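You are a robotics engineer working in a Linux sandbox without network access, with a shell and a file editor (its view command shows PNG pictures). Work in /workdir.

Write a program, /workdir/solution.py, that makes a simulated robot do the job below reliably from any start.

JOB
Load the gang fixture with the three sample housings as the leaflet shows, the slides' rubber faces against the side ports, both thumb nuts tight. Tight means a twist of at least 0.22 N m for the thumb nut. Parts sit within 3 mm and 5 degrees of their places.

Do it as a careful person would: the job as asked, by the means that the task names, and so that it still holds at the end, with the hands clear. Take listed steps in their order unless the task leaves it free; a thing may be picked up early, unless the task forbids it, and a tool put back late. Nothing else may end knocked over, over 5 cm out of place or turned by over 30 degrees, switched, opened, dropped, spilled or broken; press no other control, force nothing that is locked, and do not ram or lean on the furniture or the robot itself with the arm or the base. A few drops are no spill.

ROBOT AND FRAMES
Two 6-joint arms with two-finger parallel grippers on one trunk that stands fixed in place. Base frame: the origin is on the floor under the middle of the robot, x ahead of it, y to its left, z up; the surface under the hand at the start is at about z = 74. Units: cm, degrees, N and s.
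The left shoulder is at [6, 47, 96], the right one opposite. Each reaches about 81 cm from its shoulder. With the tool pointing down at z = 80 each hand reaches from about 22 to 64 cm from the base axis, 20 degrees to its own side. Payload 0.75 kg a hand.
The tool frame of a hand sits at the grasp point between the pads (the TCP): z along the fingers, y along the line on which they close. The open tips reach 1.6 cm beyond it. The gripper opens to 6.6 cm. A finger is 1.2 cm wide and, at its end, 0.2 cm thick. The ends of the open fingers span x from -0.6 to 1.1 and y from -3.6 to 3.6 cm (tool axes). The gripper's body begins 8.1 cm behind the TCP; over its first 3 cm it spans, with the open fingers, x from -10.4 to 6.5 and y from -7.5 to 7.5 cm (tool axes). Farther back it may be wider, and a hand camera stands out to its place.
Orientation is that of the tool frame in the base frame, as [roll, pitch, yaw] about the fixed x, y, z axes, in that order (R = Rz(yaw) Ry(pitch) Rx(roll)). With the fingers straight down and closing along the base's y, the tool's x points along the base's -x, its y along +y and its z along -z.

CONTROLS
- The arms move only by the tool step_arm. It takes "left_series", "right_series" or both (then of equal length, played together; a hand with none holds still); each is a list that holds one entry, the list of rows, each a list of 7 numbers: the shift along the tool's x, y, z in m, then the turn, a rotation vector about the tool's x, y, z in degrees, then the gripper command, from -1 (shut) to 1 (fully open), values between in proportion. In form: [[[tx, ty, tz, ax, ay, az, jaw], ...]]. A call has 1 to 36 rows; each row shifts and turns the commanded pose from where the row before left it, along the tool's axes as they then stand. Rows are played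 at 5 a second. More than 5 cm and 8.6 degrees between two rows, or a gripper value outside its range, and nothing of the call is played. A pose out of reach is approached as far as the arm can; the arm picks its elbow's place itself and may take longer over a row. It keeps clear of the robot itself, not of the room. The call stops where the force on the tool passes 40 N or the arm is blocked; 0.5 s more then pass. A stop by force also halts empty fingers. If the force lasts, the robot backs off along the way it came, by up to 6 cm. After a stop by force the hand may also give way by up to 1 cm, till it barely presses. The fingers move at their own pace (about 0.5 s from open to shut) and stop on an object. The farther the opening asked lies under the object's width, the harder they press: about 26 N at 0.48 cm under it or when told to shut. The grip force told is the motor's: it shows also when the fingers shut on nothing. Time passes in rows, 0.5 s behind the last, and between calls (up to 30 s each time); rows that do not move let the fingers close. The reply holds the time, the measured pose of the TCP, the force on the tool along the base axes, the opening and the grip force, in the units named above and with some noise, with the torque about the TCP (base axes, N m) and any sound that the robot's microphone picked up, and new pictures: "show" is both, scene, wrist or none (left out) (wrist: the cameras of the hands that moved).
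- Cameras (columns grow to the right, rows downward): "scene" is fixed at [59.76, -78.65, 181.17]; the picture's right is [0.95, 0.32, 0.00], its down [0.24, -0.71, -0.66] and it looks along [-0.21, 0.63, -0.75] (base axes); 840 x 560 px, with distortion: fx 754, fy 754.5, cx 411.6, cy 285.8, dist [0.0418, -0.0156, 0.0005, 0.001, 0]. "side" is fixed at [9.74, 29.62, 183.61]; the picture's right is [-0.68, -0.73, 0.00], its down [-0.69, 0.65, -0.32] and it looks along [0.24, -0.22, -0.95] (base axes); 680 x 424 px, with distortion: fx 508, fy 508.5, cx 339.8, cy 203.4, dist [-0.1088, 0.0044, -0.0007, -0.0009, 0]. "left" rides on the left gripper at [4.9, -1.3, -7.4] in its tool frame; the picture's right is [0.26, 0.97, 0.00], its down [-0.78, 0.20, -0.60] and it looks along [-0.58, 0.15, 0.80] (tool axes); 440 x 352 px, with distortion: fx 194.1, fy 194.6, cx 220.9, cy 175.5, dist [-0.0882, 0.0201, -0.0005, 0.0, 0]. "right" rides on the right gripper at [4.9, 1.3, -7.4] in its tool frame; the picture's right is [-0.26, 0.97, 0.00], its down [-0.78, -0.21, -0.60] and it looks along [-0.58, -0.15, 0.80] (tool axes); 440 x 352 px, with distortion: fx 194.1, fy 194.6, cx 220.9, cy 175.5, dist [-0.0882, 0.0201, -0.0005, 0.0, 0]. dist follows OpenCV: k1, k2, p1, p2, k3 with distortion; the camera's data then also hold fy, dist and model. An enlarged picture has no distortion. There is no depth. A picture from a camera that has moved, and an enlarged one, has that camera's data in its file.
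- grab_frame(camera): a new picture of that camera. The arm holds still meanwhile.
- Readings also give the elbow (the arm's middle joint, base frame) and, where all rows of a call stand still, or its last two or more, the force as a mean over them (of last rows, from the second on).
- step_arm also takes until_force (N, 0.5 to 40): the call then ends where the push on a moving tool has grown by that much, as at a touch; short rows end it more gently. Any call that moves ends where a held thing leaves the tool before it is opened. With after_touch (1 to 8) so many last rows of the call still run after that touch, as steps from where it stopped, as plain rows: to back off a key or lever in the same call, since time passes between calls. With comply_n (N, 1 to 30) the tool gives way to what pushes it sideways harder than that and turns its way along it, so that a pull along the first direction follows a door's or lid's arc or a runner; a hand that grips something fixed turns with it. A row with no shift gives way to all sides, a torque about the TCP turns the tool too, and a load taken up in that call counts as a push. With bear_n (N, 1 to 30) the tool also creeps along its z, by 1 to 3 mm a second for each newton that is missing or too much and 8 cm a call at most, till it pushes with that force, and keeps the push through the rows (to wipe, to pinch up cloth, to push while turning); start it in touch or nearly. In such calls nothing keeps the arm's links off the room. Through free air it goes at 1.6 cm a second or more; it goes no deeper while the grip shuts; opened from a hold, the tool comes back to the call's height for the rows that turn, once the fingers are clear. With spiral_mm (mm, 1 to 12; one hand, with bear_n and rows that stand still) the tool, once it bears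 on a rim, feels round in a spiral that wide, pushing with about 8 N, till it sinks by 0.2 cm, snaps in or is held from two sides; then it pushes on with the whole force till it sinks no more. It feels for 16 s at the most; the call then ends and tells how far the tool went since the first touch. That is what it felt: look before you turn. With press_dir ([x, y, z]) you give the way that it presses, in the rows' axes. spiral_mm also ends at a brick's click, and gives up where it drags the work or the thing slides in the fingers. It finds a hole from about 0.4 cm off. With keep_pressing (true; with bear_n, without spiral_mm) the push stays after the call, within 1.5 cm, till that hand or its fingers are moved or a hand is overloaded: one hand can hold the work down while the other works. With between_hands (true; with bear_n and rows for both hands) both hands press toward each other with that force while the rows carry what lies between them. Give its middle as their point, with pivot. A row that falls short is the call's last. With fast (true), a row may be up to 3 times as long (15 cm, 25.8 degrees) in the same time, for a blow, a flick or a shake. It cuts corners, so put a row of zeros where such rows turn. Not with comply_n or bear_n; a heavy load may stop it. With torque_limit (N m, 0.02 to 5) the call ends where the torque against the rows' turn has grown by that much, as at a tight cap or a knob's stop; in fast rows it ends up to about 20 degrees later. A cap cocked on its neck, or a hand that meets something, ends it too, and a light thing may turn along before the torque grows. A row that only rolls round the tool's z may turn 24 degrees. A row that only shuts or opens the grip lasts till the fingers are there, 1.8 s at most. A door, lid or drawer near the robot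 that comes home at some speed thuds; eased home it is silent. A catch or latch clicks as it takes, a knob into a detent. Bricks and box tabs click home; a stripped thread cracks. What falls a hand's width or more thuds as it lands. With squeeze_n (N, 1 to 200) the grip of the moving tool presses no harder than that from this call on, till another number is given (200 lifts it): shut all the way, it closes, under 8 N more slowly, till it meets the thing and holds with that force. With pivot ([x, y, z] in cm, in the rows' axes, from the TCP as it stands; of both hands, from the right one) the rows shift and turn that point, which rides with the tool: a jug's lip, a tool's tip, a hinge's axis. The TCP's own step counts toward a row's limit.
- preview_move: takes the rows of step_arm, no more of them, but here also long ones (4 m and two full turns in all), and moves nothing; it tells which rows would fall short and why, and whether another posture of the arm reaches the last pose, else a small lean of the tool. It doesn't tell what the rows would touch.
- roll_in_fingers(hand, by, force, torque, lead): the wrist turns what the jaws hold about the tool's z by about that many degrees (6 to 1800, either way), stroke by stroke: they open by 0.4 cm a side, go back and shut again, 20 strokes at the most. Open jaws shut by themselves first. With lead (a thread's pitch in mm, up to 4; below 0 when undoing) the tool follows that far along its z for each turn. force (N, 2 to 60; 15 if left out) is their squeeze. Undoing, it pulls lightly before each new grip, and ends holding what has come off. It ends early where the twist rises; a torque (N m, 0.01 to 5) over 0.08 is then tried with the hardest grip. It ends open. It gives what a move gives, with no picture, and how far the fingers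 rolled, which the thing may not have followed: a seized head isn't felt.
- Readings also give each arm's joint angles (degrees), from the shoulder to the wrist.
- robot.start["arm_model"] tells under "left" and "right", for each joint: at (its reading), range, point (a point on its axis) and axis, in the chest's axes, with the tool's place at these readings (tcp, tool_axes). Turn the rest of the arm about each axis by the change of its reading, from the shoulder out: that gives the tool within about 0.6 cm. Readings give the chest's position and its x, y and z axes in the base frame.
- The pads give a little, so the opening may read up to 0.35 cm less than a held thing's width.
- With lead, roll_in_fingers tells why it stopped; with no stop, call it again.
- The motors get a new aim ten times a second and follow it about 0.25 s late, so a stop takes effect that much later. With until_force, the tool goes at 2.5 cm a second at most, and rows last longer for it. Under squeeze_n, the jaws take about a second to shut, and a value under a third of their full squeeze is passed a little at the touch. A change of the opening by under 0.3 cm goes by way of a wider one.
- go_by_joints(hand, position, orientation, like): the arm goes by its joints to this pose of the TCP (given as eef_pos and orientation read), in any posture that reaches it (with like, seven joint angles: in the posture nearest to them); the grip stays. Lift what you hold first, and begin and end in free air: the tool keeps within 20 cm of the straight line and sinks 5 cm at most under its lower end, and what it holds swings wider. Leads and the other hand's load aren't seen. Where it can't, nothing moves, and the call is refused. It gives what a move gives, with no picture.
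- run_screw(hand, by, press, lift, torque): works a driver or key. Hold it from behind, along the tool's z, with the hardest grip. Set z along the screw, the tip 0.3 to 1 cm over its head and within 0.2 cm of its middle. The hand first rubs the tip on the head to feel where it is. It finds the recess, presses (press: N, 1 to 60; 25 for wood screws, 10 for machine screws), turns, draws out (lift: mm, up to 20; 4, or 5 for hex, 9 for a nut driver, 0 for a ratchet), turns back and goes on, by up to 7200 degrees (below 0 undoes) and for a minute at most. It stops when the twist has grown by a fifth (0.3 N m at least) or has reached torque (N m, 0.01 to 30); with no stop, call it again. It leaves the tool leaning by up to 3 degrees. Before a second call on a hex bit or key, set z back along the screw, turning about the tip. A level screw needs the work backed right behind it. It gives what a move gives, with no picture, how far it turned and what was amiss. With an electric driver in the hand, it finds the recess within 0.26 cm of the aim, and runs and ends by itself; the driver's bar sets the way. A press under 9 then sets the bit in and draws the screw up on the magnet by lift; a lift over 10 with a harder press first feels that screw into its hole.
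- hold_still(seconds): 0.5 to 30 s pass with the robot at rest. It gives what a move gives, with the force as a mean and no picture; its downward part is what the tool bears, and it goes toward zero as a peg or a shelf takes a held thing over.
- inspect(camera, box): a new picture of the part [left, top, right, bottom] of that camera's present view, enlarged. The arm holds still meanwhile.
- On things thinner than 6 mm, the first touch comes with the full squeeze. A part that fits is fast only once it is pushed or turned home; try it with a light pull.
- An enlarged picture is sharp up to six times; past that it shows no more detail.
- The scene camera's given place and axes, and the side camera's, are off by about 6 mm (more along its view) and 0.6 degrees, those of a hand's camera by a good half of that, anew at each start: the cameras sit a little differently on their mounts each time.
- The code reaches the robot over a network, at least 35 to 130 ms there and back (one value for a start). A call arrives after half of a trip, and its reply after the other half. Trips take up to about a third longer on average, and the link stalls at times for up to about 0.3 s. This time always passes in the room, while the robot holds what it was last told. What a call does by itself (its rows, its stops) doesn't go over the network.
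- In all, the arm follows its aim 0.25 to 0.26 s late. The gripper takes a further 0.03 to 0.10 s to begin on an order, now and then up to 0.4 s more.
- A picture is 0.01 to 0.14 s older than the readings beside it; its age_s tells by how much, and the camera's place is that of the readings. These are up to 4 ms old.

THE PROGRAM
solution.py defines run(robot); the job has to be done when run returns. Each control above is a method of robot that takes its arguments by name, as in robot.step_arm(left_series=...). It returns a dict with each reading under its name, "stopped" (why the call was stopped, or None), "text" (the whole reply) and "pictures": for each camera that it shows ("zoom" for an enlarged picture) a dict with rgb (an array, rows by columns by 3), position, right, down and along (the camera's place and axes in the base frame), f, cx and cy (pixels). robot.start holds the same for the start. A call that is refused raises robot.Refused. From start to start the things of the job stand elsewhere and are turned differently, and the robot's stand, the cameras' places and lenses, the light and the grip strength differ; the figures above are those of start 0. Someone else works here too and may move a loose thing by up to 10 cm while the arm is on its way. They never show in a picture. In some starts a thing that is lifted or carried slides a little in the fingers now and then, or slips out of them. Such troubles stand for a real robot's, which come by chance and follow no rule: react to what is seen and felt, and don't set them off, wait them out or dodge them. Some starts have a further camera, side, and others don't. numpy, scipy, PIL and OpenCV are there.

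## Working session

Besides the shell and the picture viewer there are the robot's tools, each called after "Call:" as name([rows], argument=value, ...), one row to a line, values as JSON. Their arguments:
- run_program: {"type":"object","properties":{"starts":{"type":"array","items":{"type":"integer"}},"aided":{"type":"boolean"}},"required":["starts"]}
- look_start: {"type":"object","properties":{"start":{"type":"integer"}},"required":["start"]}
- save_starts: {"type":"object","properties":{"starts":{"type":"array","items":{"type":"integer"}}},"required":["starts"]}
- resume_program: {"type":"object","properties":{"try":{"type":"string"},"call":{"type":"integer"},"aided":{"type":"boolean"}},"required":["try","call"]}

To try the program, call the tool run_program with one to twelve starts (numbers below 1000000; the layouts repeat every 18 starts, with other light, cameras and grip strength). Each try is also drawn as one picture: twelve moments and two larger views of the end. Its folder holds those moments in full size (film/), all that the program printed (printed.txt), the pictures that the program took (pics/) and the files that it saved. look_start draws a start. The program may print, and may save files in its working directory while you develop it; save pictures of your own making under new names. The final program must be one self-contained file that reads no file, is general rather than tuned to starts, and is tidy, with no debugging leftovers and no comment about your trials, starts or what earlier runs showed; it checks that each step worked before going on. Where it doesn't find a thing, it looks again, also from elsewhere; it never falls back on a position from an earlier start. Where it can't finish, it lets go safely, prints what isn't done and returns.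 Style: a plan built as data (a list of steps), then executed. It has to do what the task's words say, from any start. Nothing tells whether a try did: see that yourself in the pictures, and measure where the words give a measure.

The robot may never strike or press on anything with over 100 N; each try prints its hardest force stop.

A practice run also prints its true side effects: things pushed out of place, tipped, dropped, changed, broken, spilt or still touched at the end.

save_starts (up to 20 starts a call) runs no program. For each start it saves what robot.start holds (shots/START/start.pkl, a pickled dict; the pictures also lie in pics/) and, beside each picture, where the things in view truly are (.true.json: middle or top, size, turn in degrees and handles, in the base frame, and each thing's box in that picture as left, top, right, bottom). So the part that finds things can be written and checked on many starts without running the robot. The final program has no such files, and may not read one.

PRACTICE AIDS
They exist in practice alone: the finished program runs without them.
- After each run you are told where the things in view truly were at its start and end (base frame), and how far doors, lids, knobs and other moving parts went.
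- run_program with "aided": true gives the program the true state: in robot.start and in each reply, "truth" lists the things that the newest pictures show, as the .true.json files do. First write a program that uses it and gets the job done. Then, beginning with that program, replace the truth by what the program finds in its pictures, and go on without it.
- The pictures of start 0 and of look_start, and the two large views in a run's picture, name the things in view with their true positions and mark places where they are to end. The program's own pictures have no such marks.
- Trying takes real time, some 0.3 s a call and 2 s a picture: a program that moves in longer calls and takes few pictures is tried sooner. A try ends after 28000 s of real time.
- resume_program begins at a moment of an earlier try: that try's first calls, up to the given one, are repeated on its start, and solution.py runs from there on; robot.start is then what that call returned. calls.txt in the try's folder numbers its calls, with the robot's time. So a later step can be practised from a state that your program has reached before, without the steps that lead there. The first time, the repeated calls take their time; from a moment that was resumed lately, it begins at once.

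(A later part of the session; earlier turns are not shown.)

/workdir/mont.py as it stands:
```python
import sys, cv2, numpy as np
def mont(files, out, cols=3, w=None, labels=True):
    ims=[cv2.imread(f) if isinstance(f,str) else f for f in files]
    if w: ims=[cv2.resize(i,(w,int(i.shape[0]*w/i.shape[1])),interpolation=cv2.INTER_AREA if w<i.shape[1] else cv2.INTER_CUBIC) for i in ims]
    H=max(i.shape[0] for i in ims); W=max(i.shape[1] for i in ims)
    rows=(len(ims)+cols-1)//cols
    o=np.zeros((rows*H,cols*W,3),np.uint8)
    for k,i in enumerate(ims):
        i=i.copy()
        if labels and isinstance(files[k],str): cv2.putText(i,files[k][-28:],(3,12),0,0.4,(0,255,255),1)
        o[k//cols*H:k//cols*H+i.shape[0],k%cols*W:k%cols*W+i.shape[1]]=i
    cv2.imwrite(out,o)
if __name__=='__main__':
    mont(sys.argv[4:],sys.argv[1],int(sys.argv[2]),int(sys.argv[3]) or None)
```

View /workdir/tmp/show.png

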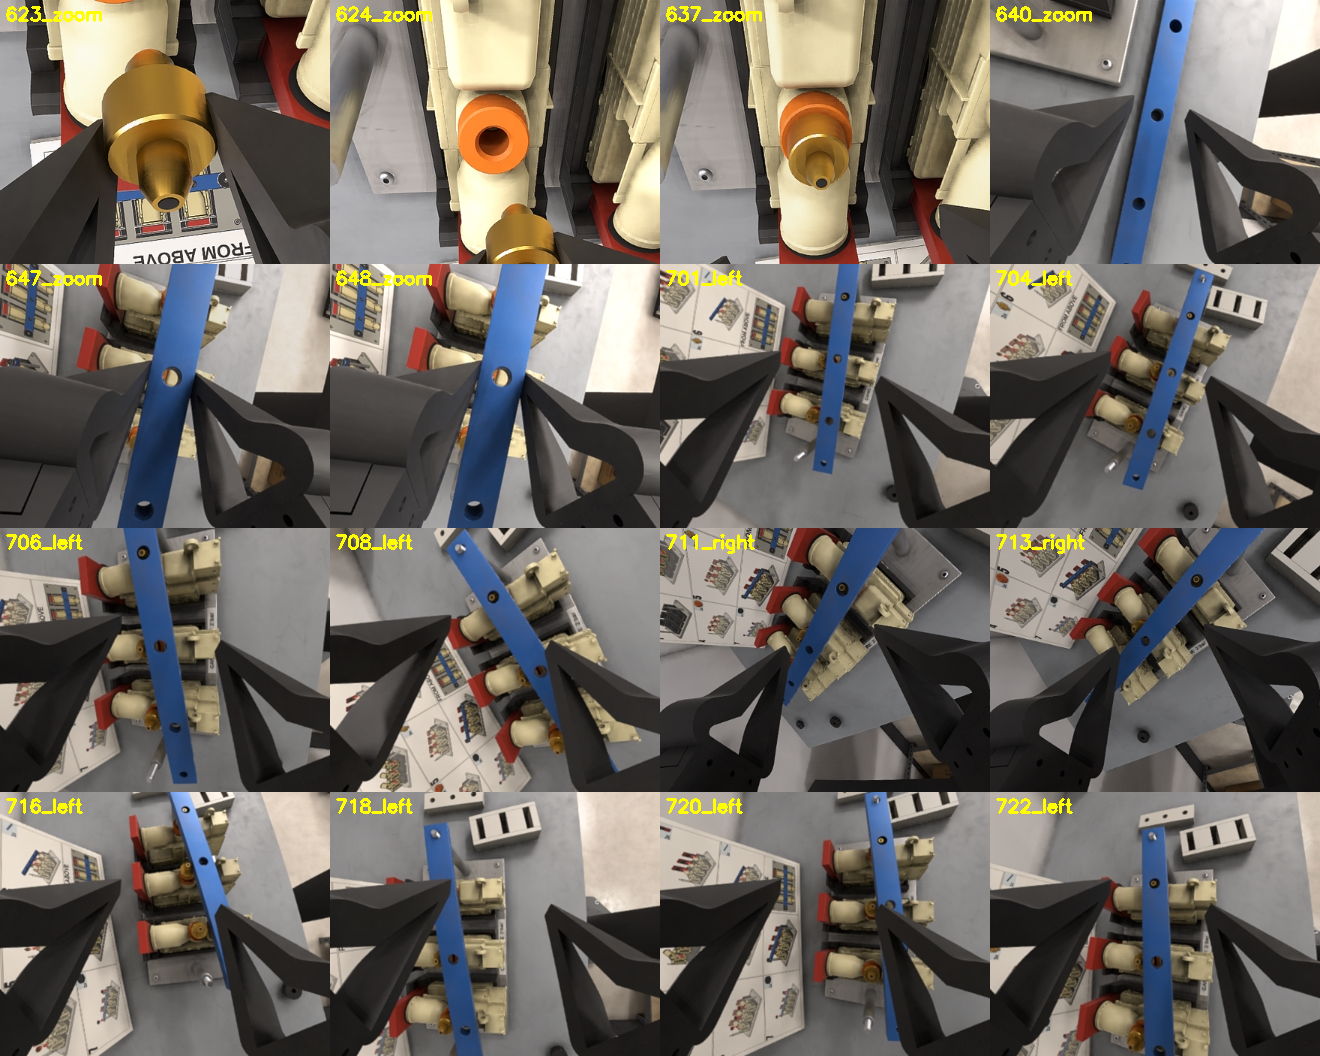

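```bash
cd /workdir; ls runs/052_start147; ls runs/052_start147/pics | grep png | sed -n '1,400p' | awk -F_ '$1>=600' | tr '\n' ' '; cat src/j_skills.py
```

```text
calls.txt
film
film.png
pics
printed.txt
solution.py
603_zoom.png 604_zoom.png 614_zoom.png 616_zoom.png 623_zoom.png 624_zoom.png 637_zoom.png 640_zoom.png 647_zoom.png 648_zoom.png 701_left.png 704_left.png 706_left.png 708_left.png 711_right.png 713_right.png 716_left.png 718_left.png 720_left.png 722_left.png 725_right.png 727_right.png 729_right.png 733_left.png 735_left.png 737_left.png 739_left.png 741_left.png 744_right.png 746_right.png 748_right.png 750_right.png 752_right.png 757_left.png 759_left.png 762_left.png 764_left.png 767_right.png 769_right.png 772_left.png 774_left.png 776_left.png 778_left.png 781_right.png 783_right.png 785_right.png 789_left.png 791_left.png 793_left.png 795_left.png 797_left.png 800_right.png 802_right.png 804_right.png 806_right.png 808_right.png 

# ---------------------------------------------------------------- picking up and putting down

# How far off a thing may lie, as a twist: first as a rule, then after a mishap.
ON_TABLE = [(0.3, 0.3, 0.12, 0.25, 0.25, 2), (0.8, 0.8, 0.2, 0.5, 0.5, 6)]
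IN_FINGERS = [(0.15, 0.08, 0.15, 0.3, 0.4, 0.8), (0.5, 0.15, 0.5, 1.2, 1.0, 1.6)]
JUST_PUT = [(0.2, 0.2, 0.15, 0.7, 0.7, 1.5), (0.5, 0.3, 0.5, 4, 7, 2)]
PERCHED = [(0.2, 0.2, 0.2, 1.0, 1.0, 1.5), (0.45, 0.45, 0.5, 4, 4, 2)]
IN_SLOT = [(0.2, 0.2, 0.2, 0.5, 0.6, 1), (0.3, 0.3, 1.5, 0.8, 1.5, 1)]
ON_STUD = [(0.15, 0.15, 0.4, 0.8, 0.8, 1)]
ON_FIXTURE = [(0.15, 0.15, 0.1, 0.2, 0.2, 0.25), (0.4, 0.4, 0.25, 0.25, 0.25, 0.3)]


def above(hand, T, height, spare=0.5):
    """A tool pose above T, drawn in toward the shoulder where the joints haven't so many degrees to spare."""
    inward, shifts = unit((apply(hand.base(), hand.shoulder) - T[:3, 3]) * (X + Y)), np.arange(0, 6, 0.3)
    poses = shifted(T, height * UP + np.outer(shifts, inward))
    left = hand.joints(poses)[1]
    return poses[(10 * np.minimum(left, 0.5) + np.minimum(left, spare) - 3 * shifts).argmax()]


def displacement(kind, A, B):
    """How far, in cm and degrees, a thing in pose B lies from pose A."""
    turns = [norm(turn_of(R.T @ B[:3, :3])) for R in (A @ kind.symmetries)[:, :3, :3]]
    angle = angle_between(A[:3, 2], B[:3, 2]) if len(turns) > 2 else min(turns)
    return norm(apply(A, kind.shape.middle) - apply(B, kind.shape.middle)), angle


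class Wrench:
    """A hand as it stands to turn one nut: with its fingertips clear of the bar, and its wrist turned back."""

    LEVEL, SPAN, SLOW, TORQUE = STUD_TOP + 0.58, 165, 110, 0.3

    def __init__(self, hand, tool):
        self.hand, self.turns = hand, 0.0
        self.tool = tool @ pose(R=rot_z(-self.SPAN - hand.joints(tool)[0][5]))

    def stroke(self, end):
        """Turn the wrist to this reading, or till the torque rises; gives the angle that it has turned."""
        hand, begin = self.hand, self.hand.q[5]
        try:
            hand.roll(end, 36, torque_limit=self.TORQUE)
        except Trouble as trouble:
            if "torque" not in str(trouble):
                raise
        finally:
            self.turns += (hand.q[5] - begin) / 360
        log("      stroke", hand.q[5] - begin, self.turns, hand.tool[:3, 3], hand.reply[hand.side + "_ft_torque"][2], hand.reply[hand.side + "_contact_force"], hand.width, hand.reply["stopped"] and "STOP")
        return hand.q[5] - begin


class Handler(Bench):
    """Picks things up and puts them down, by sight."""

    def close_up(self, hand, points):
        """A new picture, enlarged on these points."""
        view = hand.snap((points[:, None] + box_corners(*[(-0.5, 0.5)] * 3)).reshape(-1, 3))
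        view.focus = (points.min(0) + points.max(0)) / 2
        if hand.load:
            hand.load.T = hand.tool @ hand.load.held
        return view

    def right_way_round(self, thing, view, expected):
        """The pose expected of a small thing or, if the pictures so far speak against that, the one turned end over end."""
        shape = thing.kind.shape
        radii = np.linalg.norm(shape.corners[:, :2], axis=1)
        poses = expected, expected @ end_over(2 * shape.corners[radii > 0.97 * radii.max(), 2].mean())
        this, other = (fit_shape([view], shape, T, [0.3, 0.3, 0.3, 3, 3, 3], tries=100).share for T in poses)
        log("      ends", thing.surety, this, other)
        evidence = thing.surety + (this - other) * (max(this, other) > 0.5)
        thing.surety = abs(evidence)
        return poses[int(evidence < 0)]

    def locate(self, thing, view, spreads, expected, shape=None):
        """The fit of a thing in a picture, near to the pose expected; None if there is no good one."""
        centre, axes, hunt, sure = view.focus, np.eye(6), hunt_shape, 0.73
        self.expose([view], [thing])
        if thing.kind.small and thing.surety < Thing.SURE:
            expected = self.right_way_round(thing, view, expected)
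        if thing.held is not None:
            tool = view.hand.tool
            centre, axes = apply(tool, thing.grip.pad), np.kron(np.eye(2), tool[:3, :3])
            hunt, sure = partial(swing_shape, turns=np.outer(SWINGS, tool[:3, 1])), sure + (thing.kind is SLIDE)
        elif spreads is PERCHED:
            hunt = swing_shape
        near, *far = [axes * np.square(deviations) @ axes.T for deviations in spreads]
        task = [view], shape or thing.kind.shape, expected
        fit = fit_shape(*task, near, centre, tries=100).tempered(view)
        log("      look", view.number, thing.kind.name, 0, twist_between(expected, fit.T, centre), fit.share, int(fit.count), float(fit.surprise()))
        if far and (fit.share < sure or fit.surprise() > 10):
            other = hunt(*task, *far, centre).tempered(view)
            log("      look", view.number, thing.kind.name, 1, twist_between(expected, other.T, centre), other.share, int(other.count), float(other.surprise()))
            if other.merit > fit.merit + (max(0.08 * fit.count, 14) if fit.surprise() < 10 else -0.04 * fit.count):
                fit = other
        view.fitted = thing.kind.name, expected, fit.T, view.blockers
        if len(thing.kind.symmetries) > 2:
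            fit.T = fit.T @ pose(R=rot_z(-heading((inverse(expected) @ fit.T)[:, 0])))
        if fit.share > max(0.45, thing.kind.small * (0.62 - 0.05 * thing.blurs)) and fit.count > 20:
            return fit
        thing.blurs += 1
        return None

    def confirm(self, hand, thing):
        """See exactly where a thing lies."""
        spreads = PERCHED if thing.kind.small and thing.middle[2] > 4.5 else ON_TABLE
        view = self.close_up(hand, thing.corners)
        seen = self.locate(thing, view, spreads, thing.T)
        if not seen:
            raise thing.lost("is not where it was")
        if thing.kind is BAR and thing.blurs < 3 and not holes_shown(seen.T, view):
            thing.blurs += 1
            raise thing.lost("has been shifted")
        turned, thing.T = seen.T[:3, 2] @ thing.T[:3, 2] < 0, seen.T
        if turned:
            raise Trouble(f"a {thing.kind.name} lies the other way round")

    def hover(self, hand, T, height):
        """Go to above a pose and clear of all around it, with the elbow well bent: the camera's place is known best so."""
        terrain, points = self.terrain([hand.load]), hand.outline()
        ways = np.array([np.linspace(above(hand, T, lift, 11), above(hand, T, lift - 1), 8) for lift in height + np.arange(9)])
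        clear = terrain.gaps(ways, points, 1)[0].min(1) > 0
        if not clear[0]: log("      hover higher", clear.argmax(), clear.any())
        self.travel(hand, hand.joints(ways[clear.argmax(), 0])[0])

    def rise(self, hand, T, clear):
        """Go straight up from T till clear, and some way on."""
        hand.glide(shifted(T, clear * UP), np.zeros(3), 1.2)
        hand.glide(above(hand, T, clear + 2.5, 9), np.zeros(3), 2.0)

    def line_up(self, hand, T, marks, tolerance):
        """Bring these points of the tool to where they lie in pose T. Sticky joints follow best on the way down."""
        tip = marks.mean(0)
        miss = hand.miss(T, tip)
        if norm(miss[:2]) > 0.5 and miss[2] < -2.4:
            hand.glide(above(hand, T, -miss[2] - 0.9), tip, 1.5)
        for _ in range(5):
            hand.glide(above(hand, T, 1.0), tip, 1.2)
            hand.sink(T, tip)
            misses = hand.miss(T, marks)
            log("      line up", misses.ravel())
            if np.linalg.norm(misses[:, :2], axis=1).max() < tolerance and abs(misses[:, 2].mean()) < 0.2 + tolerance / 2:
                break

    def pick(self, carry):
        """Grip a thing and lift it."""
        hand, thing, grip = carry.hand, carry.thing, carry.grip
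        thing.T, hand.opening = carry.pick @ inverse(grip.T), grip.width + PLAY
        self.hover(hand, carry.pick, max(4.5, thing.corners[:, 2].max() + 3 - carry.pick[2, 3]))
        self.confirm(hand, thing)
        tool, aside, thing.mishaps = thing.T @ grip.T, grip.standoff * thing.T[:3, 2], thing.mishaps + 1
        self.line_up(hand, shifted(tool, aside), grip.pad[None], 0.22)
        if grip.standoff:
            hand.glide(tool, grip.pad, 0.3, free=False)
        hand.set_opening(0.0)
        log("      width", hand.width, grip.width, hand.miss(tool, grip.pad))
        if abs(hand.width - grip.width + 0.1) > 0.4:
            hand.set_opening(grip.width + PLAY)
            raise thing.lost("was missed")
        clear = Stop(thing.T, thing.seat).rise
        if thing.seat:
            thing.seat.thing = thing.seat = None
        hand.load, thing.grip, thing.mishaps = thing, grip.settled, 0
        thing.held = shifted(inverse(thing.grip.T), hand.miss(tool, grip.pad) @ hand.tool[:3, :3] * [1, 0, 1])
        self.rise(hand, tool, clear)

    def check_hold(self, hand, leeway=1.0):
        """See how the thing lies in the fingers. Unless that is about as planned, the way on has to be planned anew."""
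        thing = hand.load
        thing.T = hand.tool @ thing.held
        if not hand.holds():
            raise Trouble(f"the fingers have shut on the {thing.kind.name}")
        view = self.close_up(hand, thing.corners)
        seen = self.locate(thing, view, IN_FINGERS, thing.T)
        if seen:
            thing.T, thing.held = seen.T, inverse(hand.tool) @ seen.T
            off, angle = displacement(thing.kind, inverse(thing.grip.T), thing.held)
            if off > 0.55 * leeway or angle > 5 * leeway:
                thing.grip, thing.mishaps = thing.grip.changed(inverse(thing.held), angle > 12), thing.mishaps + 1
                raise Trouble(f"the {thing.kind.name} has slid in the fingers")
        elif not thing.grip.loose:
            thing.grip = thing.grip.changed(thing.grip.T, True)
            raise Trouble(f"the {thing.kind.name} is not seen in the fingers")

    def look_at_seat(self, hand, seat, error):
        """A picture of a seat, and how the hand's reckoning displaces things there: as given, unless it shows that."""
        size = 3.0 if seat.under or seat.kind is NUT else 9.0
        around = box_corners((-size, size), (-size, size), (0, size))
        view = self.close_up(hand, (apply(seat.T, seat.marks)[:, None] + around).reshape(-1, 3))
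        seen = self.locate(self.things[0], view, ON_FIXTURE, pose())
        error = seen.T if seen and seen.count > 45 else error
        if seat.under:
            base = seat.under.thing
            seen = self.locate(base, view, ON_FIXTURE[:1], error @ base.T, PORT_RIM if base.kind is HOUSING else None)
            error = seen.T @ inverse(base.T) if seen and seen.count > 45 else error
        return view, error

    def lower(self, hand, seat, tool, tip):
        """Lower the hand toward this pose, a little at a time, as far as it goes; gives the height that is left."""
        height, step, unloaded = -hand.miss(tool, tip)[2], 0.9, hand.upthrust
        while height > 0.1 and step < 1.8:
            level, last = seat.way(tool, height), height
            if norm(hand.miss(level, tip)) > 0.17 and step < 1 and not (seat.lean and height < 3.2):
                hand.glide(level, tip, 0.6, free=False)
                log("      trim", hand.miss(tool, tip))
            hand.glide(seat.way(tool, max(height, 0.5) - step), tip, 0.6, free=height > 5.5)
            height = -hand.miss(tool, tip)[2]
            log("      insert", step, hand.miss(tool, tip), hand.reply[hand.side + "_contact_force"])
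            step = 0.9 if height < last - 0.2 else step + 0.4
            if hand.upthrust > unloaded + 4.5 and (step > 1 or height < seat.entered):
                break
        return height

    def rub(self, hand, seat, tool, tip, radii, aim):
        """Go round in circles with a light push, till the thing has sunk to the height aimed at; gives its height."""
        for offset in np.vstack([radius * circle(6) for radius in radii]):
            height = -hand.miss(tool, tip)[2]
            log("      rub", offset, hand.miss(tool, tip), hand.reply[hand.side + "_contact_force"])
            if height <= aim:
                break
            hand.glide(shifted(tool, offset + (height - 0.4) * UP), tip, 0.3, free=False)
        return self.lower(hand, seat, tool, tip)

    def insert(self, hand, seat, target):
        """Lower the thing in the hand into its seat at this pose; gives the height at which it stuck, if any.

        A slide that sticks at its last and narrowest slot is lifted a little and tried with other turns.
        """
        thing = hand.load
        tool, marks = target @ inverse(thing.held), apply(thing.held, seat.marks)
        tip = marks.mean(0)
        self.line_up(hand, seat.way(tool, seat.entry + 0.35), marks, 0.1 + 0.05 * (len(marks) > 1))
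        height = self.lower(hand, seat, tool, tip)
        for lean, yaw in ((0.7, 1.7), (1.4, -1.7), (2.1, 3.4), (2.8, -3.4)):
            if seat.lean and seat.entered < height < 3.2:
                log("      peck", lean, yaw)
                turned = twisted(tool, np.r_[0, 0, 0, 0, -lean, yaw], apply(target, seat.entry * UP))
                hand.glide(seat.way(turned, 3.3), tip, 0.6, free=False)
                height = self.lower(hand, seat, turned, tip)
        if seat.kind is BAR and height > seat.entered:
            height = self.rub(hand, seat, tool, tip, (0.3, 0.55, 0.8, 0.8), seat.entered)
        if seat.kind is SLEEVE and height > 0.4:
            height = self.rub(hand, seat, tool, tip, (0.12, 0.25, 0.35), 0.3)
        if height <= seat.entered:
            return None
        hand.relax()
        self.rise(hand, tool, seat.entry + 0.7)
        return height

    def let_go(self, hand):
        thing = hand.load
        hand.relax()
        hand.set_opening(thing.grip.width + PLAY)
        thing.T, thing.held, thing.mishaps, hand.load = hand.tool @ thing.held, None, 0, None
        self.rise(hand, hand.tool, max(2.0, thing.corners[:, 2].max() + 0.5 - hand.tool[2, 3]))

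    def set_down(self, hand, target):
        """Put the thing in the hand on the table. The place counts as blocked unless it gets there."""
        thing = hand.load
        tool, foot = target @ inverse(thing.held), thing.held[:3, 3]
        self.things.append(Thing(BLOCKED, pose(apply(target, thing.kind.shape.middle) * (X + Y))))
        self.line_up(hand, shifted(tool, 0.5 * UP), foot[None], 0.5)
        for depth in (0.15, 0.45, 0.8):
            hand.glide(shifted(tool, -depth * UP), foot, 0.4, free=False)
            log("      set down", hand.miss(tool, foot))
            if hand.miss(tool, foot)[2] > -0.15:
                break
        if hand.miss(tool, foot)[2] < -0.6:
            raise Trouble(f"the {thing.kind.name} has met something")
        self.things.pop()
        self.let_go(hand)
        thing.T = target

    def sweep(self, hand, stop):
        """Lower the slide in the hand, past all that stands near, to just over the table, and draw it along."""
        tool, foot = stop.T @ inverse(hand.load.held), hand.load.held[:3, 3]
        if self.insert(hand, Seat("rake", None, stop.T[:3, 3], stop.rise - 0.7), stop.T):
            raise Trouble("the slide has met something")
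        hand.sink(tool, foot)
        for share in (0.3, 0.65, 1):
            hand.glide(shifted(tool, share * stop.sweep), foot, 0.35)
            log("      sweep", hand.miss(shifted(tool, share * stop.sweep), foot))
        hand.glide(shifted(tool, stop.sweep - 0.6 * unit(stop.sweep)), foot, 0.35)
        self.rise(hand, hand.tool, 3.5)

    def check_seated(self, hand, thing, seat, target, error):
        """See whether a thing that was let go of sits in its seat; in doubt, with a second look."""
        hand.set_opening(hand.OPEN)
        for look in range(2):
            if look:
                self.hover(hand, hand.tool, 3.0)
            thing.T, thing.seat = target, seat
            view, error = self.look_at_seat(hand, seat, error)
            if thing.kind is SLIDE:
                view = self.close_up(hand, apply(target, box_corners((-1, 1), (-2.5, 2.5), (7, 13.5))))
            spreads = PERCHED if thing.kind.small else IN_SLOT if thing.kind is SLIDE else JUST_PUT
            seen = self.locate(thing, view, spreads, error @ target)
            if seen:
                thing.T = inverse(error) @ seen.T
                off, angle = displacement(thing.kind, target, thing.T)
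                log("      put off", off, angle)
                if off < 0.3 + 0.05 * seat.entry and angle < min(5, 45 / thing.kind.size):
                    thing.T, thing.surety, seat.thing = seat.T, Thing.SURE, thing
                    return
        if not seen:
            raise thing.lost("is not where it was put")

    def peek(self, hand, tool):
        """How far a hand must stand back from over a seat to see it past the small thing that it holds."""
        back, ray = -unit(tool[:3, 0] * (X + Y)), tool[:3, :3] @ (hand.load.held - hand.mount)[:3, 3]
        return back * max(0, 3.0 + 3.5 * (ray @ back) / ray[2]) * hand.load.kind.small

    def put(self, carry):
        """Bring the thing in the hand to its stop."""
        hand, thing, stop, seat = carry.hand, carry.thing, carry.stop, carry.stop.seat
        nudge = np.zeros(3)
        for attempt in range(7):
            tool = carry.target @ inverse(thing.held)
            back = self.peek(hand, tool) * bool(seat)
            self.hover(hand, shifted(tool, back), stop.rise + 2.8)
            self.check_hold(hand, 1 + thing.mishaps * (seat is None and stop.sweep is None))
            if stop.sweep is not None:
                return self.sweep(hand, stop)
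            if seat is None:
                self.set_down(hand, carry.target)
                if stop.makeshift:
                    raise thing.lost("had to be let go of aslant")
                return self.confirm(hand, thing)
            error = self.look_at_seat(hand, seat, pose())[1]
            target = shifted(error @ carry.target, nudge)
            height = self.insert(hand, seat, target)
            if height:
                nudge = seat.next_nudge(nudge, height, attempt)
            elif seat.kind is not NUT:
                if seat.kind is SLIDE:
                    self.check_hold(hand, 2.5)
                self.let_go(hand)
                return self.check_seated(hand, thing, seat, carry.target, error)
            elif self.start_thread(hand, seat, target):
                return self.leave_nut(thing)
        thing.grip.cost += 4
        thing.grip = thing.grip.changed(thing.grip.T, True)
        raise Trouble(f"the {seat.name} does not go in")

    def start_thread(self, hand, seat, target):
        """Press the nut in the hand on its stud and turn it; says whether it has stayed down on the thread."""
        nut, tool, begin = hand.load, target @ inverse(hand.load.held), hand.aim[5]
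        nut.wrench = Wrench(hand, pose(target[:3, 3] * (X + Y) + Wrench.LEVEL * UP, tool[:3, :3]) @ pose(-nut.grip.pad))
        for press in (0.6, 1.1, 1.6):
            hand.relax(press)
            nut.wrench.turns = 0.0
            nut.wrench.stroke(Wrench.SPAN)
            miss = hand.miss(tool, nut.held[:3, 3])
            log("      thread", press, miss, hand.upthrust)
            aside = norm(miss[:2]) > 0.42
            if miss[2] > -0.2 and not aside:
                hand.relax()
                nut.T, nut.held, hand.load, nut.seat, seat.thing = seat.T, None, None, seat, nut
                return True
            hand.roll(begin - 10, 16)
            if aside:
                break
        hand.relax()
        self.rise(hand, tool, 1.0)
        return False

    def turn_nut(self, nut, angle):
        """Grip a nut anew and turn it by up to this angle, at first with a light push; gives how far it went."""
        wrench, hand = nut.wrench, nut.wrench.hand
        hand.set_opening(hand.OPEN)
        hand.roll(-Wrench.SPAN, 16)
        for change in (0, -0.3, -0.3, 0.9):
            wrench.tool = shifted(wrench.tool, change * UP)
            tool = shifted(wrench.tool, -0.035 * min(wrench.turns, 7) * UP)
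            for _ in range(4):
                miss = hand.miss(tool, nut.grip.pad)
                if norm(miss[:2]) < 0.22 and abs(miss[2]) < 0.24:
                    break
                self.line_up(hand, tool, nut.grip.pad[None], 0.22)
            hand.set_opening(0.0)
            if abs(hand.width - nut.grip.width) < 0.4:
                break
            log("      nut width", hand.width, miss)
            hand.set_opening(hand.OPEN)
        else:
            raise nut.lost("is not on its stud")
        hand.relax(0.5 * (wrench.turns < 2))
        turned = wrench.stroke(angle - Wrench.SPAN)
        hand.relax()
        if hand.width < nut.grip.width - 0.6:
            raise Trouble(f"the fingers have slipped off the {nut.seat.name}")
        return turned

    def leave_nut(self, nut):
        hand = nut.wrench.hand
        hand.set_opening(hand.OPEN)
        self.rise(hand, hand.tool, 2.0)

    def nut_descent(self, nut):
        """How far down its stud a picture shows a nut to be; None if it does not show that."""
        view, error = self.look_at_seat(nut.wrench.hand, nut.seat, pose())
        seen = self.locate(nut, view, ON_STUD, error @ shifted(nut.seat.T, -0.4 * UP))
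        return seen and (nut.seat.T - inverse(error) @ seen.T)[2, 3]
```

```bash
cd /workdir; sed -n '590,660p' runs/052_start147/calls.txt | tr '\n' ';'; ls runs/052_start147/film; cat dev.py | head -60; cat x11.py; cat build.sh
```

```text
590 899.3 s inspect;591 903.9 s step_arm;592 908.1 s step_arm;593 908.2 s inspect;594 910.0 s step_arm;595 911.3 s step_arm;596 912.3 s step_arm;597 913.2 s step_arm;598 914.5 s step_arm;599 918.0 s step_arm;600 918.1 s inspect;601 918.2 s inspect;602 919.6 s step_arm;603 920.5 s step_arm;604 921.3 s step_arm;605 922.7 s step_arm;606 923.6 s step_arm;607 925.0 s step_arm;608 925.8 s step_arm;609 926.6 s step_arm;610 928.1 s step_arm;611 929.6 s step_arm;612 931.2 s step_arm;613 932.5 s step_arm;614 933.9 s step_arm;615 935.5 s step_arm;616 937.0 s step_arm;617 938.4 s step_arm;618 939.8 s step_arm;619 941.1 s step_arm;620 942.7 s step_arm;621 944.3 s step_arm;622 945.9 s step_arm;623 947.2 s step_arm;624 948.8 s step_arm;625 950.1 s step_arm;626 951.7 s step_arm;627 953.5 s step_arm;628 955.2 s step_arm;629 956.7 s step_arm;630 958.3 s step_arm;631 959.8 s step_arm;632 961.4 s step_arm;633 963.2 s step_arm;634 964.9 s step_arm;635 966.5 s step_arm;636 968.1 s step_arm;637 969.8 s step_arm;638 971.0 s step_arm;639 972.4 s step_arm;640 974.0 s step_arm;641 975.0 s step_arm;642 976.4 s step_arm;643 977.8 s step_arm;644 979.0 s step_arm;645 980.0 s step_arm;646 981.4 s step_arm;647 982.5 s step_arm;648 983.5 s step_arm;649 984.5 s step_arm;650 985.5 s step_arm;651 986.6 s go_by_joints;652 988.8 s step_arm;653 988.9 s grab_frame;654 990.5 s step_arm;655 990.6 s grab_frame;656 994.1 s step_arm;657 994.1 s grab_frame;658 996.3 s step_arm;659 996.4 s grab_frame;660 1000.3 s step_arm;00_0s.png
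01_49s.png
02_88s.png
03_143s.png
04_232s.png
05_287s.png
06_403s.png
07_499s.png
08_687s.png
09_940s.png
10_1052s.png
11_1227s.png
import os
os.environ['OMP_NUM_THREADS']=os.environ['OPENBLAS_NUM_THREADS']='1'
from scipy.optimize import least_squares
import glob, pickle, json, time
for f in sorted(glob.glob('/workdir/src/[a-z]_*.py')): exec(compile(open(f).read(),f,'exec'))
from mont import mont
def overlay(view,shape,T,k=1,col=(0,255,0),im=None,gamma=0.6,step=2.):
    if im is None:
        im=(255*(view.rgb/255.)**gamma).astype(np.uint8)[...,::-1].copy()
        im=cv2.resize(im,None,fx=k,fy=k,interpolation=cv2.INTER_CUBIC)
    _,px,_=shape.visible_edges(view,T,step)
    for u in (px+.5)*k-.5:
        im[int(round(u[1]))%im.shape[0],int(round(u[0]))%im.shape[1]]=col
    return im
def load(p): return pickle.load(open(p,'rb'))
np.set_printoptions(precision=2,suppress=True,linewidth=170)
def bundle(make,P,free,items,reaches=(6,4,3,2,2),psig=0.15,step=4.,verbose=True):
    """items: dicts with view,T,sig ; refines P (dict) and the poses."""
    P=dict(P); P00=dict(P)
    for it in items: it.setdefault('T0',it['T'].copy()); it.setdefault('tw',np.zeros(6))
    for reach in reaches:
        S=make(P); Ss=[make({**P,k:P[k]+1e-5}) for k in free]; n=len(free); N=n+6*len(items)
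        blocks=[]
        for i,it in enumerate(items):
            v,T=it['view'],it['T']; eye=apply(inverse(T),v.eye); sp=step*v.pixel_size(apply(T,S.middle))*1.00137
            X,D=S.edges(eye,sp); keep=v.inside(v.project(apply(T,X)),3)
            keep[keep]=~S.bulk.hides(eye,X[keep])&~v.blockers.hides(v.eye,apply(T,X[keep]))
            px=v.project(apply(T,X[keep])); nr=unit(v.project(apply(T,(X+.01*D)[keep]))-px)[:,::-1]*[1,-1]
            J=np.zeros((len(px),n+6))
            for j,Sj in enumerate(Ss):
                Xj=Sj.edges(eye,sp)[0]
                if len(Xj)==len(X): J[:,j]=((v.project(apply(T,Xj[keep]))-px)*nr).sum(1)/1e-5
            for j in range(6): J[:,n+j]=((v.project(apply(twisted(it['T0'],it['tw']+.001*np.eye(6)[j],it['T0'][:3,3]),X[keep]))-px)*nr).sum(1)/.001
            blocks.append((np.r_[:n,n+6*i:n+6*i+6],J,*v.edge_peaks(px,nr,reach+1,1))); v.blurred={}
            if not len(px): blocks.pop()
        pr=np.r_[np.full(n,psig),np.concatenate([it['sig'] for it in items])]**-2.
        cur=np.r_[[P[k]-P00[k] for k in free],np.concatenate([it['tw'] for it in items])]; d=np.zeros(N)
        for width in np.geomspace(.6*reach,.3*reach,4):
            H=np.diag(pr); g=-pr*cur; sh=[]
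            for idx,J,off,st in blocks:
                miss=off-(J@d[idx])[:,None]; W=st*np.exp(-.5*(miss/width)**2); b=np.arange(len(J)),W.argmax(1); w=W[b]/(2*width)**2
                H[np.ix_(idx,idx)]+=J.T@(J*w[:,None]); g[idx]+=J.T@(w*off[b]); sh.append(((abs(miss[b])<1.1)&(st[b]>.33)).mean())
            d=np.linalg.solve(H,g)
        for j,k in enumerate(free): P[k]+=d[j]
        for i,it in enumerate(items): it['tw']=it['tw']+d[n+6*i:n+6*i+6]; it['T']=twisted(it['T0'],it['tw'],it['T0'][:3,3]); it['share']=sh[i]
        if verbose: print(reach,np.mean(sh))
    sd=np.sqrt(np.diag(np.linalg.inv(H)))
    print(', '.join(f'{k}={P[k]:.3f}'+(f'(?{sd[j]:.2f})' if sd[j]>.02 else '') for j,k in enumerate(free)))
    return P
def log(*a): print(*[round(x, 2) if isinstance(x, float) else x for x in a])
KINDS={k.name:k for k in globals().values() if isinstance(k,Kind)}
class FakeRobot:
    def __init__(s,n=0): s.start=load(f'/workdir/shots/{n}/start.pkl')
    def grab_frame(s,camera): return dict(pictures={camera:s.start['pictures'][camera]})
def restore(run,name='state.pkl',cls=None,views=True):
    S=load(f'/workdir/runs/{run}/{name}'); b=(cls or Bench)(FakeRobot()); H={h.side:h for h in b.hands}
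    for k,d in S['hands'].items(): H[k].__dict__.update(d)
    if run.startswith('016'):
        for h in b.hands: h.stand=shifted(h.stand,0.2*UP)
    if os.path.exists(f'/workdir/runs/{run}/views.pkl') and views:
import os, re, glob, traceback
KINDS={k.name:k for k in list(globals().values()) if isinstance(k,Kind)}
TRUE_NAMES={'sample housing':'housing','blanking slide':'slide','clamp bar':'bar','sealing sleeve':'sleeve','test nipple':'nipple','thumb nut':'nut'}
FIX={**{s:(47,11) for s in(0,2,8,9,13,15,16)},**{s:(57,1) for s in(1,3,7,11,14)},5:(52,6),10:(52,6),4:(47,6),6:(47,21),12:(42,6),17:(42,6)}
def save_state(b,name,step):
    H={h.side:{k:getattr(h,k) for k in('stand','errors','doubt','mount','nominal','sightings','table_colour','sag','slack','aim','command','in_step','opening')} for h in b.hands}
    W={t.seat.name:(t.wrench.hand.side,t.wrench.tool,t.wrench.turns) for t in b.things if t.wrench and t.seat}
    pickle.dump(dict(hands=H,step=step,views=[],extra=None,t=b.hands[0].reply['t'],wrenches=W,things=[(t.kind.name,t.T,t.seat and t.seat.name) for t in b.things]),open(name,'wb'))
def load_state(b,path,keys=None):
    S=pickle.load(open(path,'rb'))
    for h in b.hands: h.__dict__.update({k:v for k,v in S['hands'][h.side].items() if k!='q'})
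    for h in b.hands: h.keep_elbow_within(SHELF_EDGE-5.5)
    b.things=[Thing(KINDS[n],T) for n,T,_ in S['things']]; b.surveyed=True
    for t,(n,T,seat) in zip(b.things,S['things']):
        if seat: t.seat=b.seats[seat]; t.seat.thing=t
        if seat in S.get('wrenches',{}):
            side,tool,turns=S['wrenches'][seat]; t.wrench=Wrench(b.hands[side=='right'],tool); t.wrench.turns=turns; t.grip=NUT.grips[-1]
    return S.get('step',0)
def true_near(b,thing,every=False):
    tr=b.robot.grab_frame(camera='scene').get('truth')
    if not tr: return
    O=np.r_[FIX[b.start%18],74]
    L=sorted([x for x in tr if TRUE_NAMES.get(x['name'])==thing.kind.name],key=lambda x:norm(x['centre']-O-thing.middle))
    for x in L[:3 if every else 1]:
        log('      TRUTH',thing.kind.name,'centre',np.array(x['centre'])-O,'believed',thing.middle,'foot',round(x['foot_top_z'][0]-74,2),'yaw',x['yaw'],'tilt',x['tilt'])
_move=Loader.move
def move(self,carry):
    try: _move(self,carry)
    except Trouble: true_near(self,carry.thing,True); raise
    true_near(self,carry.thing)
Loader.move=move
_print=builtins.print
def print(*a): log('!!',*a,'t',now())
def now(): return max(h.reply['t'] for h in B.hands)
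_search=Loader.search
def search(self,thing,seats):
    try: _search(self,thing,seats)
    finally: true_near(self,thing,True)
Loader.search=search
def run(robot):
    global B
    start=int(re.search(r'start(\d+)',os.getcwd()).group(1)) if 'start' in os.getcwd() else None
    log(os.getcwd())
    B=b=Loader(robot); first=0; b.start=start
    try:
        old=sorted(glob.glob(f'/workdir/runs/*_start{start}/step3.pkl'))[::-1]
        old=[o for o in old if int(o.split('/')[3][:3])>30]+sorted(glob.glob(f'/workdir/runs/017_start{start}/state.pkl'))
        if RESUME: first=load_state(b,RESUME)+SHIFT
        elif old and REUSE:
            keep=[{k:getattr(h,k) for k in('sag','slack','aim','command','in_step','opening')} for h in b.hands]
            load_state(b,old[0]); first=3
            for h,k in zip(b.hands,keep): h.__dict__.update(k)
        for k,(step,*a) in enumerate(PLAN):
            if k<first or k>=LAST: continue
            log('STEP',k,step.__name__,*a,'t',now(),'cpu',time.process_time(),'MB',resource.getrusage(0).ru_maxrss>>10)
            if k>2: save_state(b,f'step{k}.pkl',k)
            if not b.do(step,*a): _print('FAILED step',k,*a); log('FAILED'); break
        else: _print('DONE'); log('DONE',now())
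    except Exception:
        log(traceback.format_exc()); _print(traceback.format_exc()[-300:])
    finally:
        for t in b.things: t.seat=None
        dump(b,'state.pkl')
RESUME=None; LAST=99; SHIFT=0; REUSE=True
#!/bin/sh
# build.sh [extra files] : concatenates src into solution.py
cd /workdir; cat src/*.py "$@" > solution.py
```

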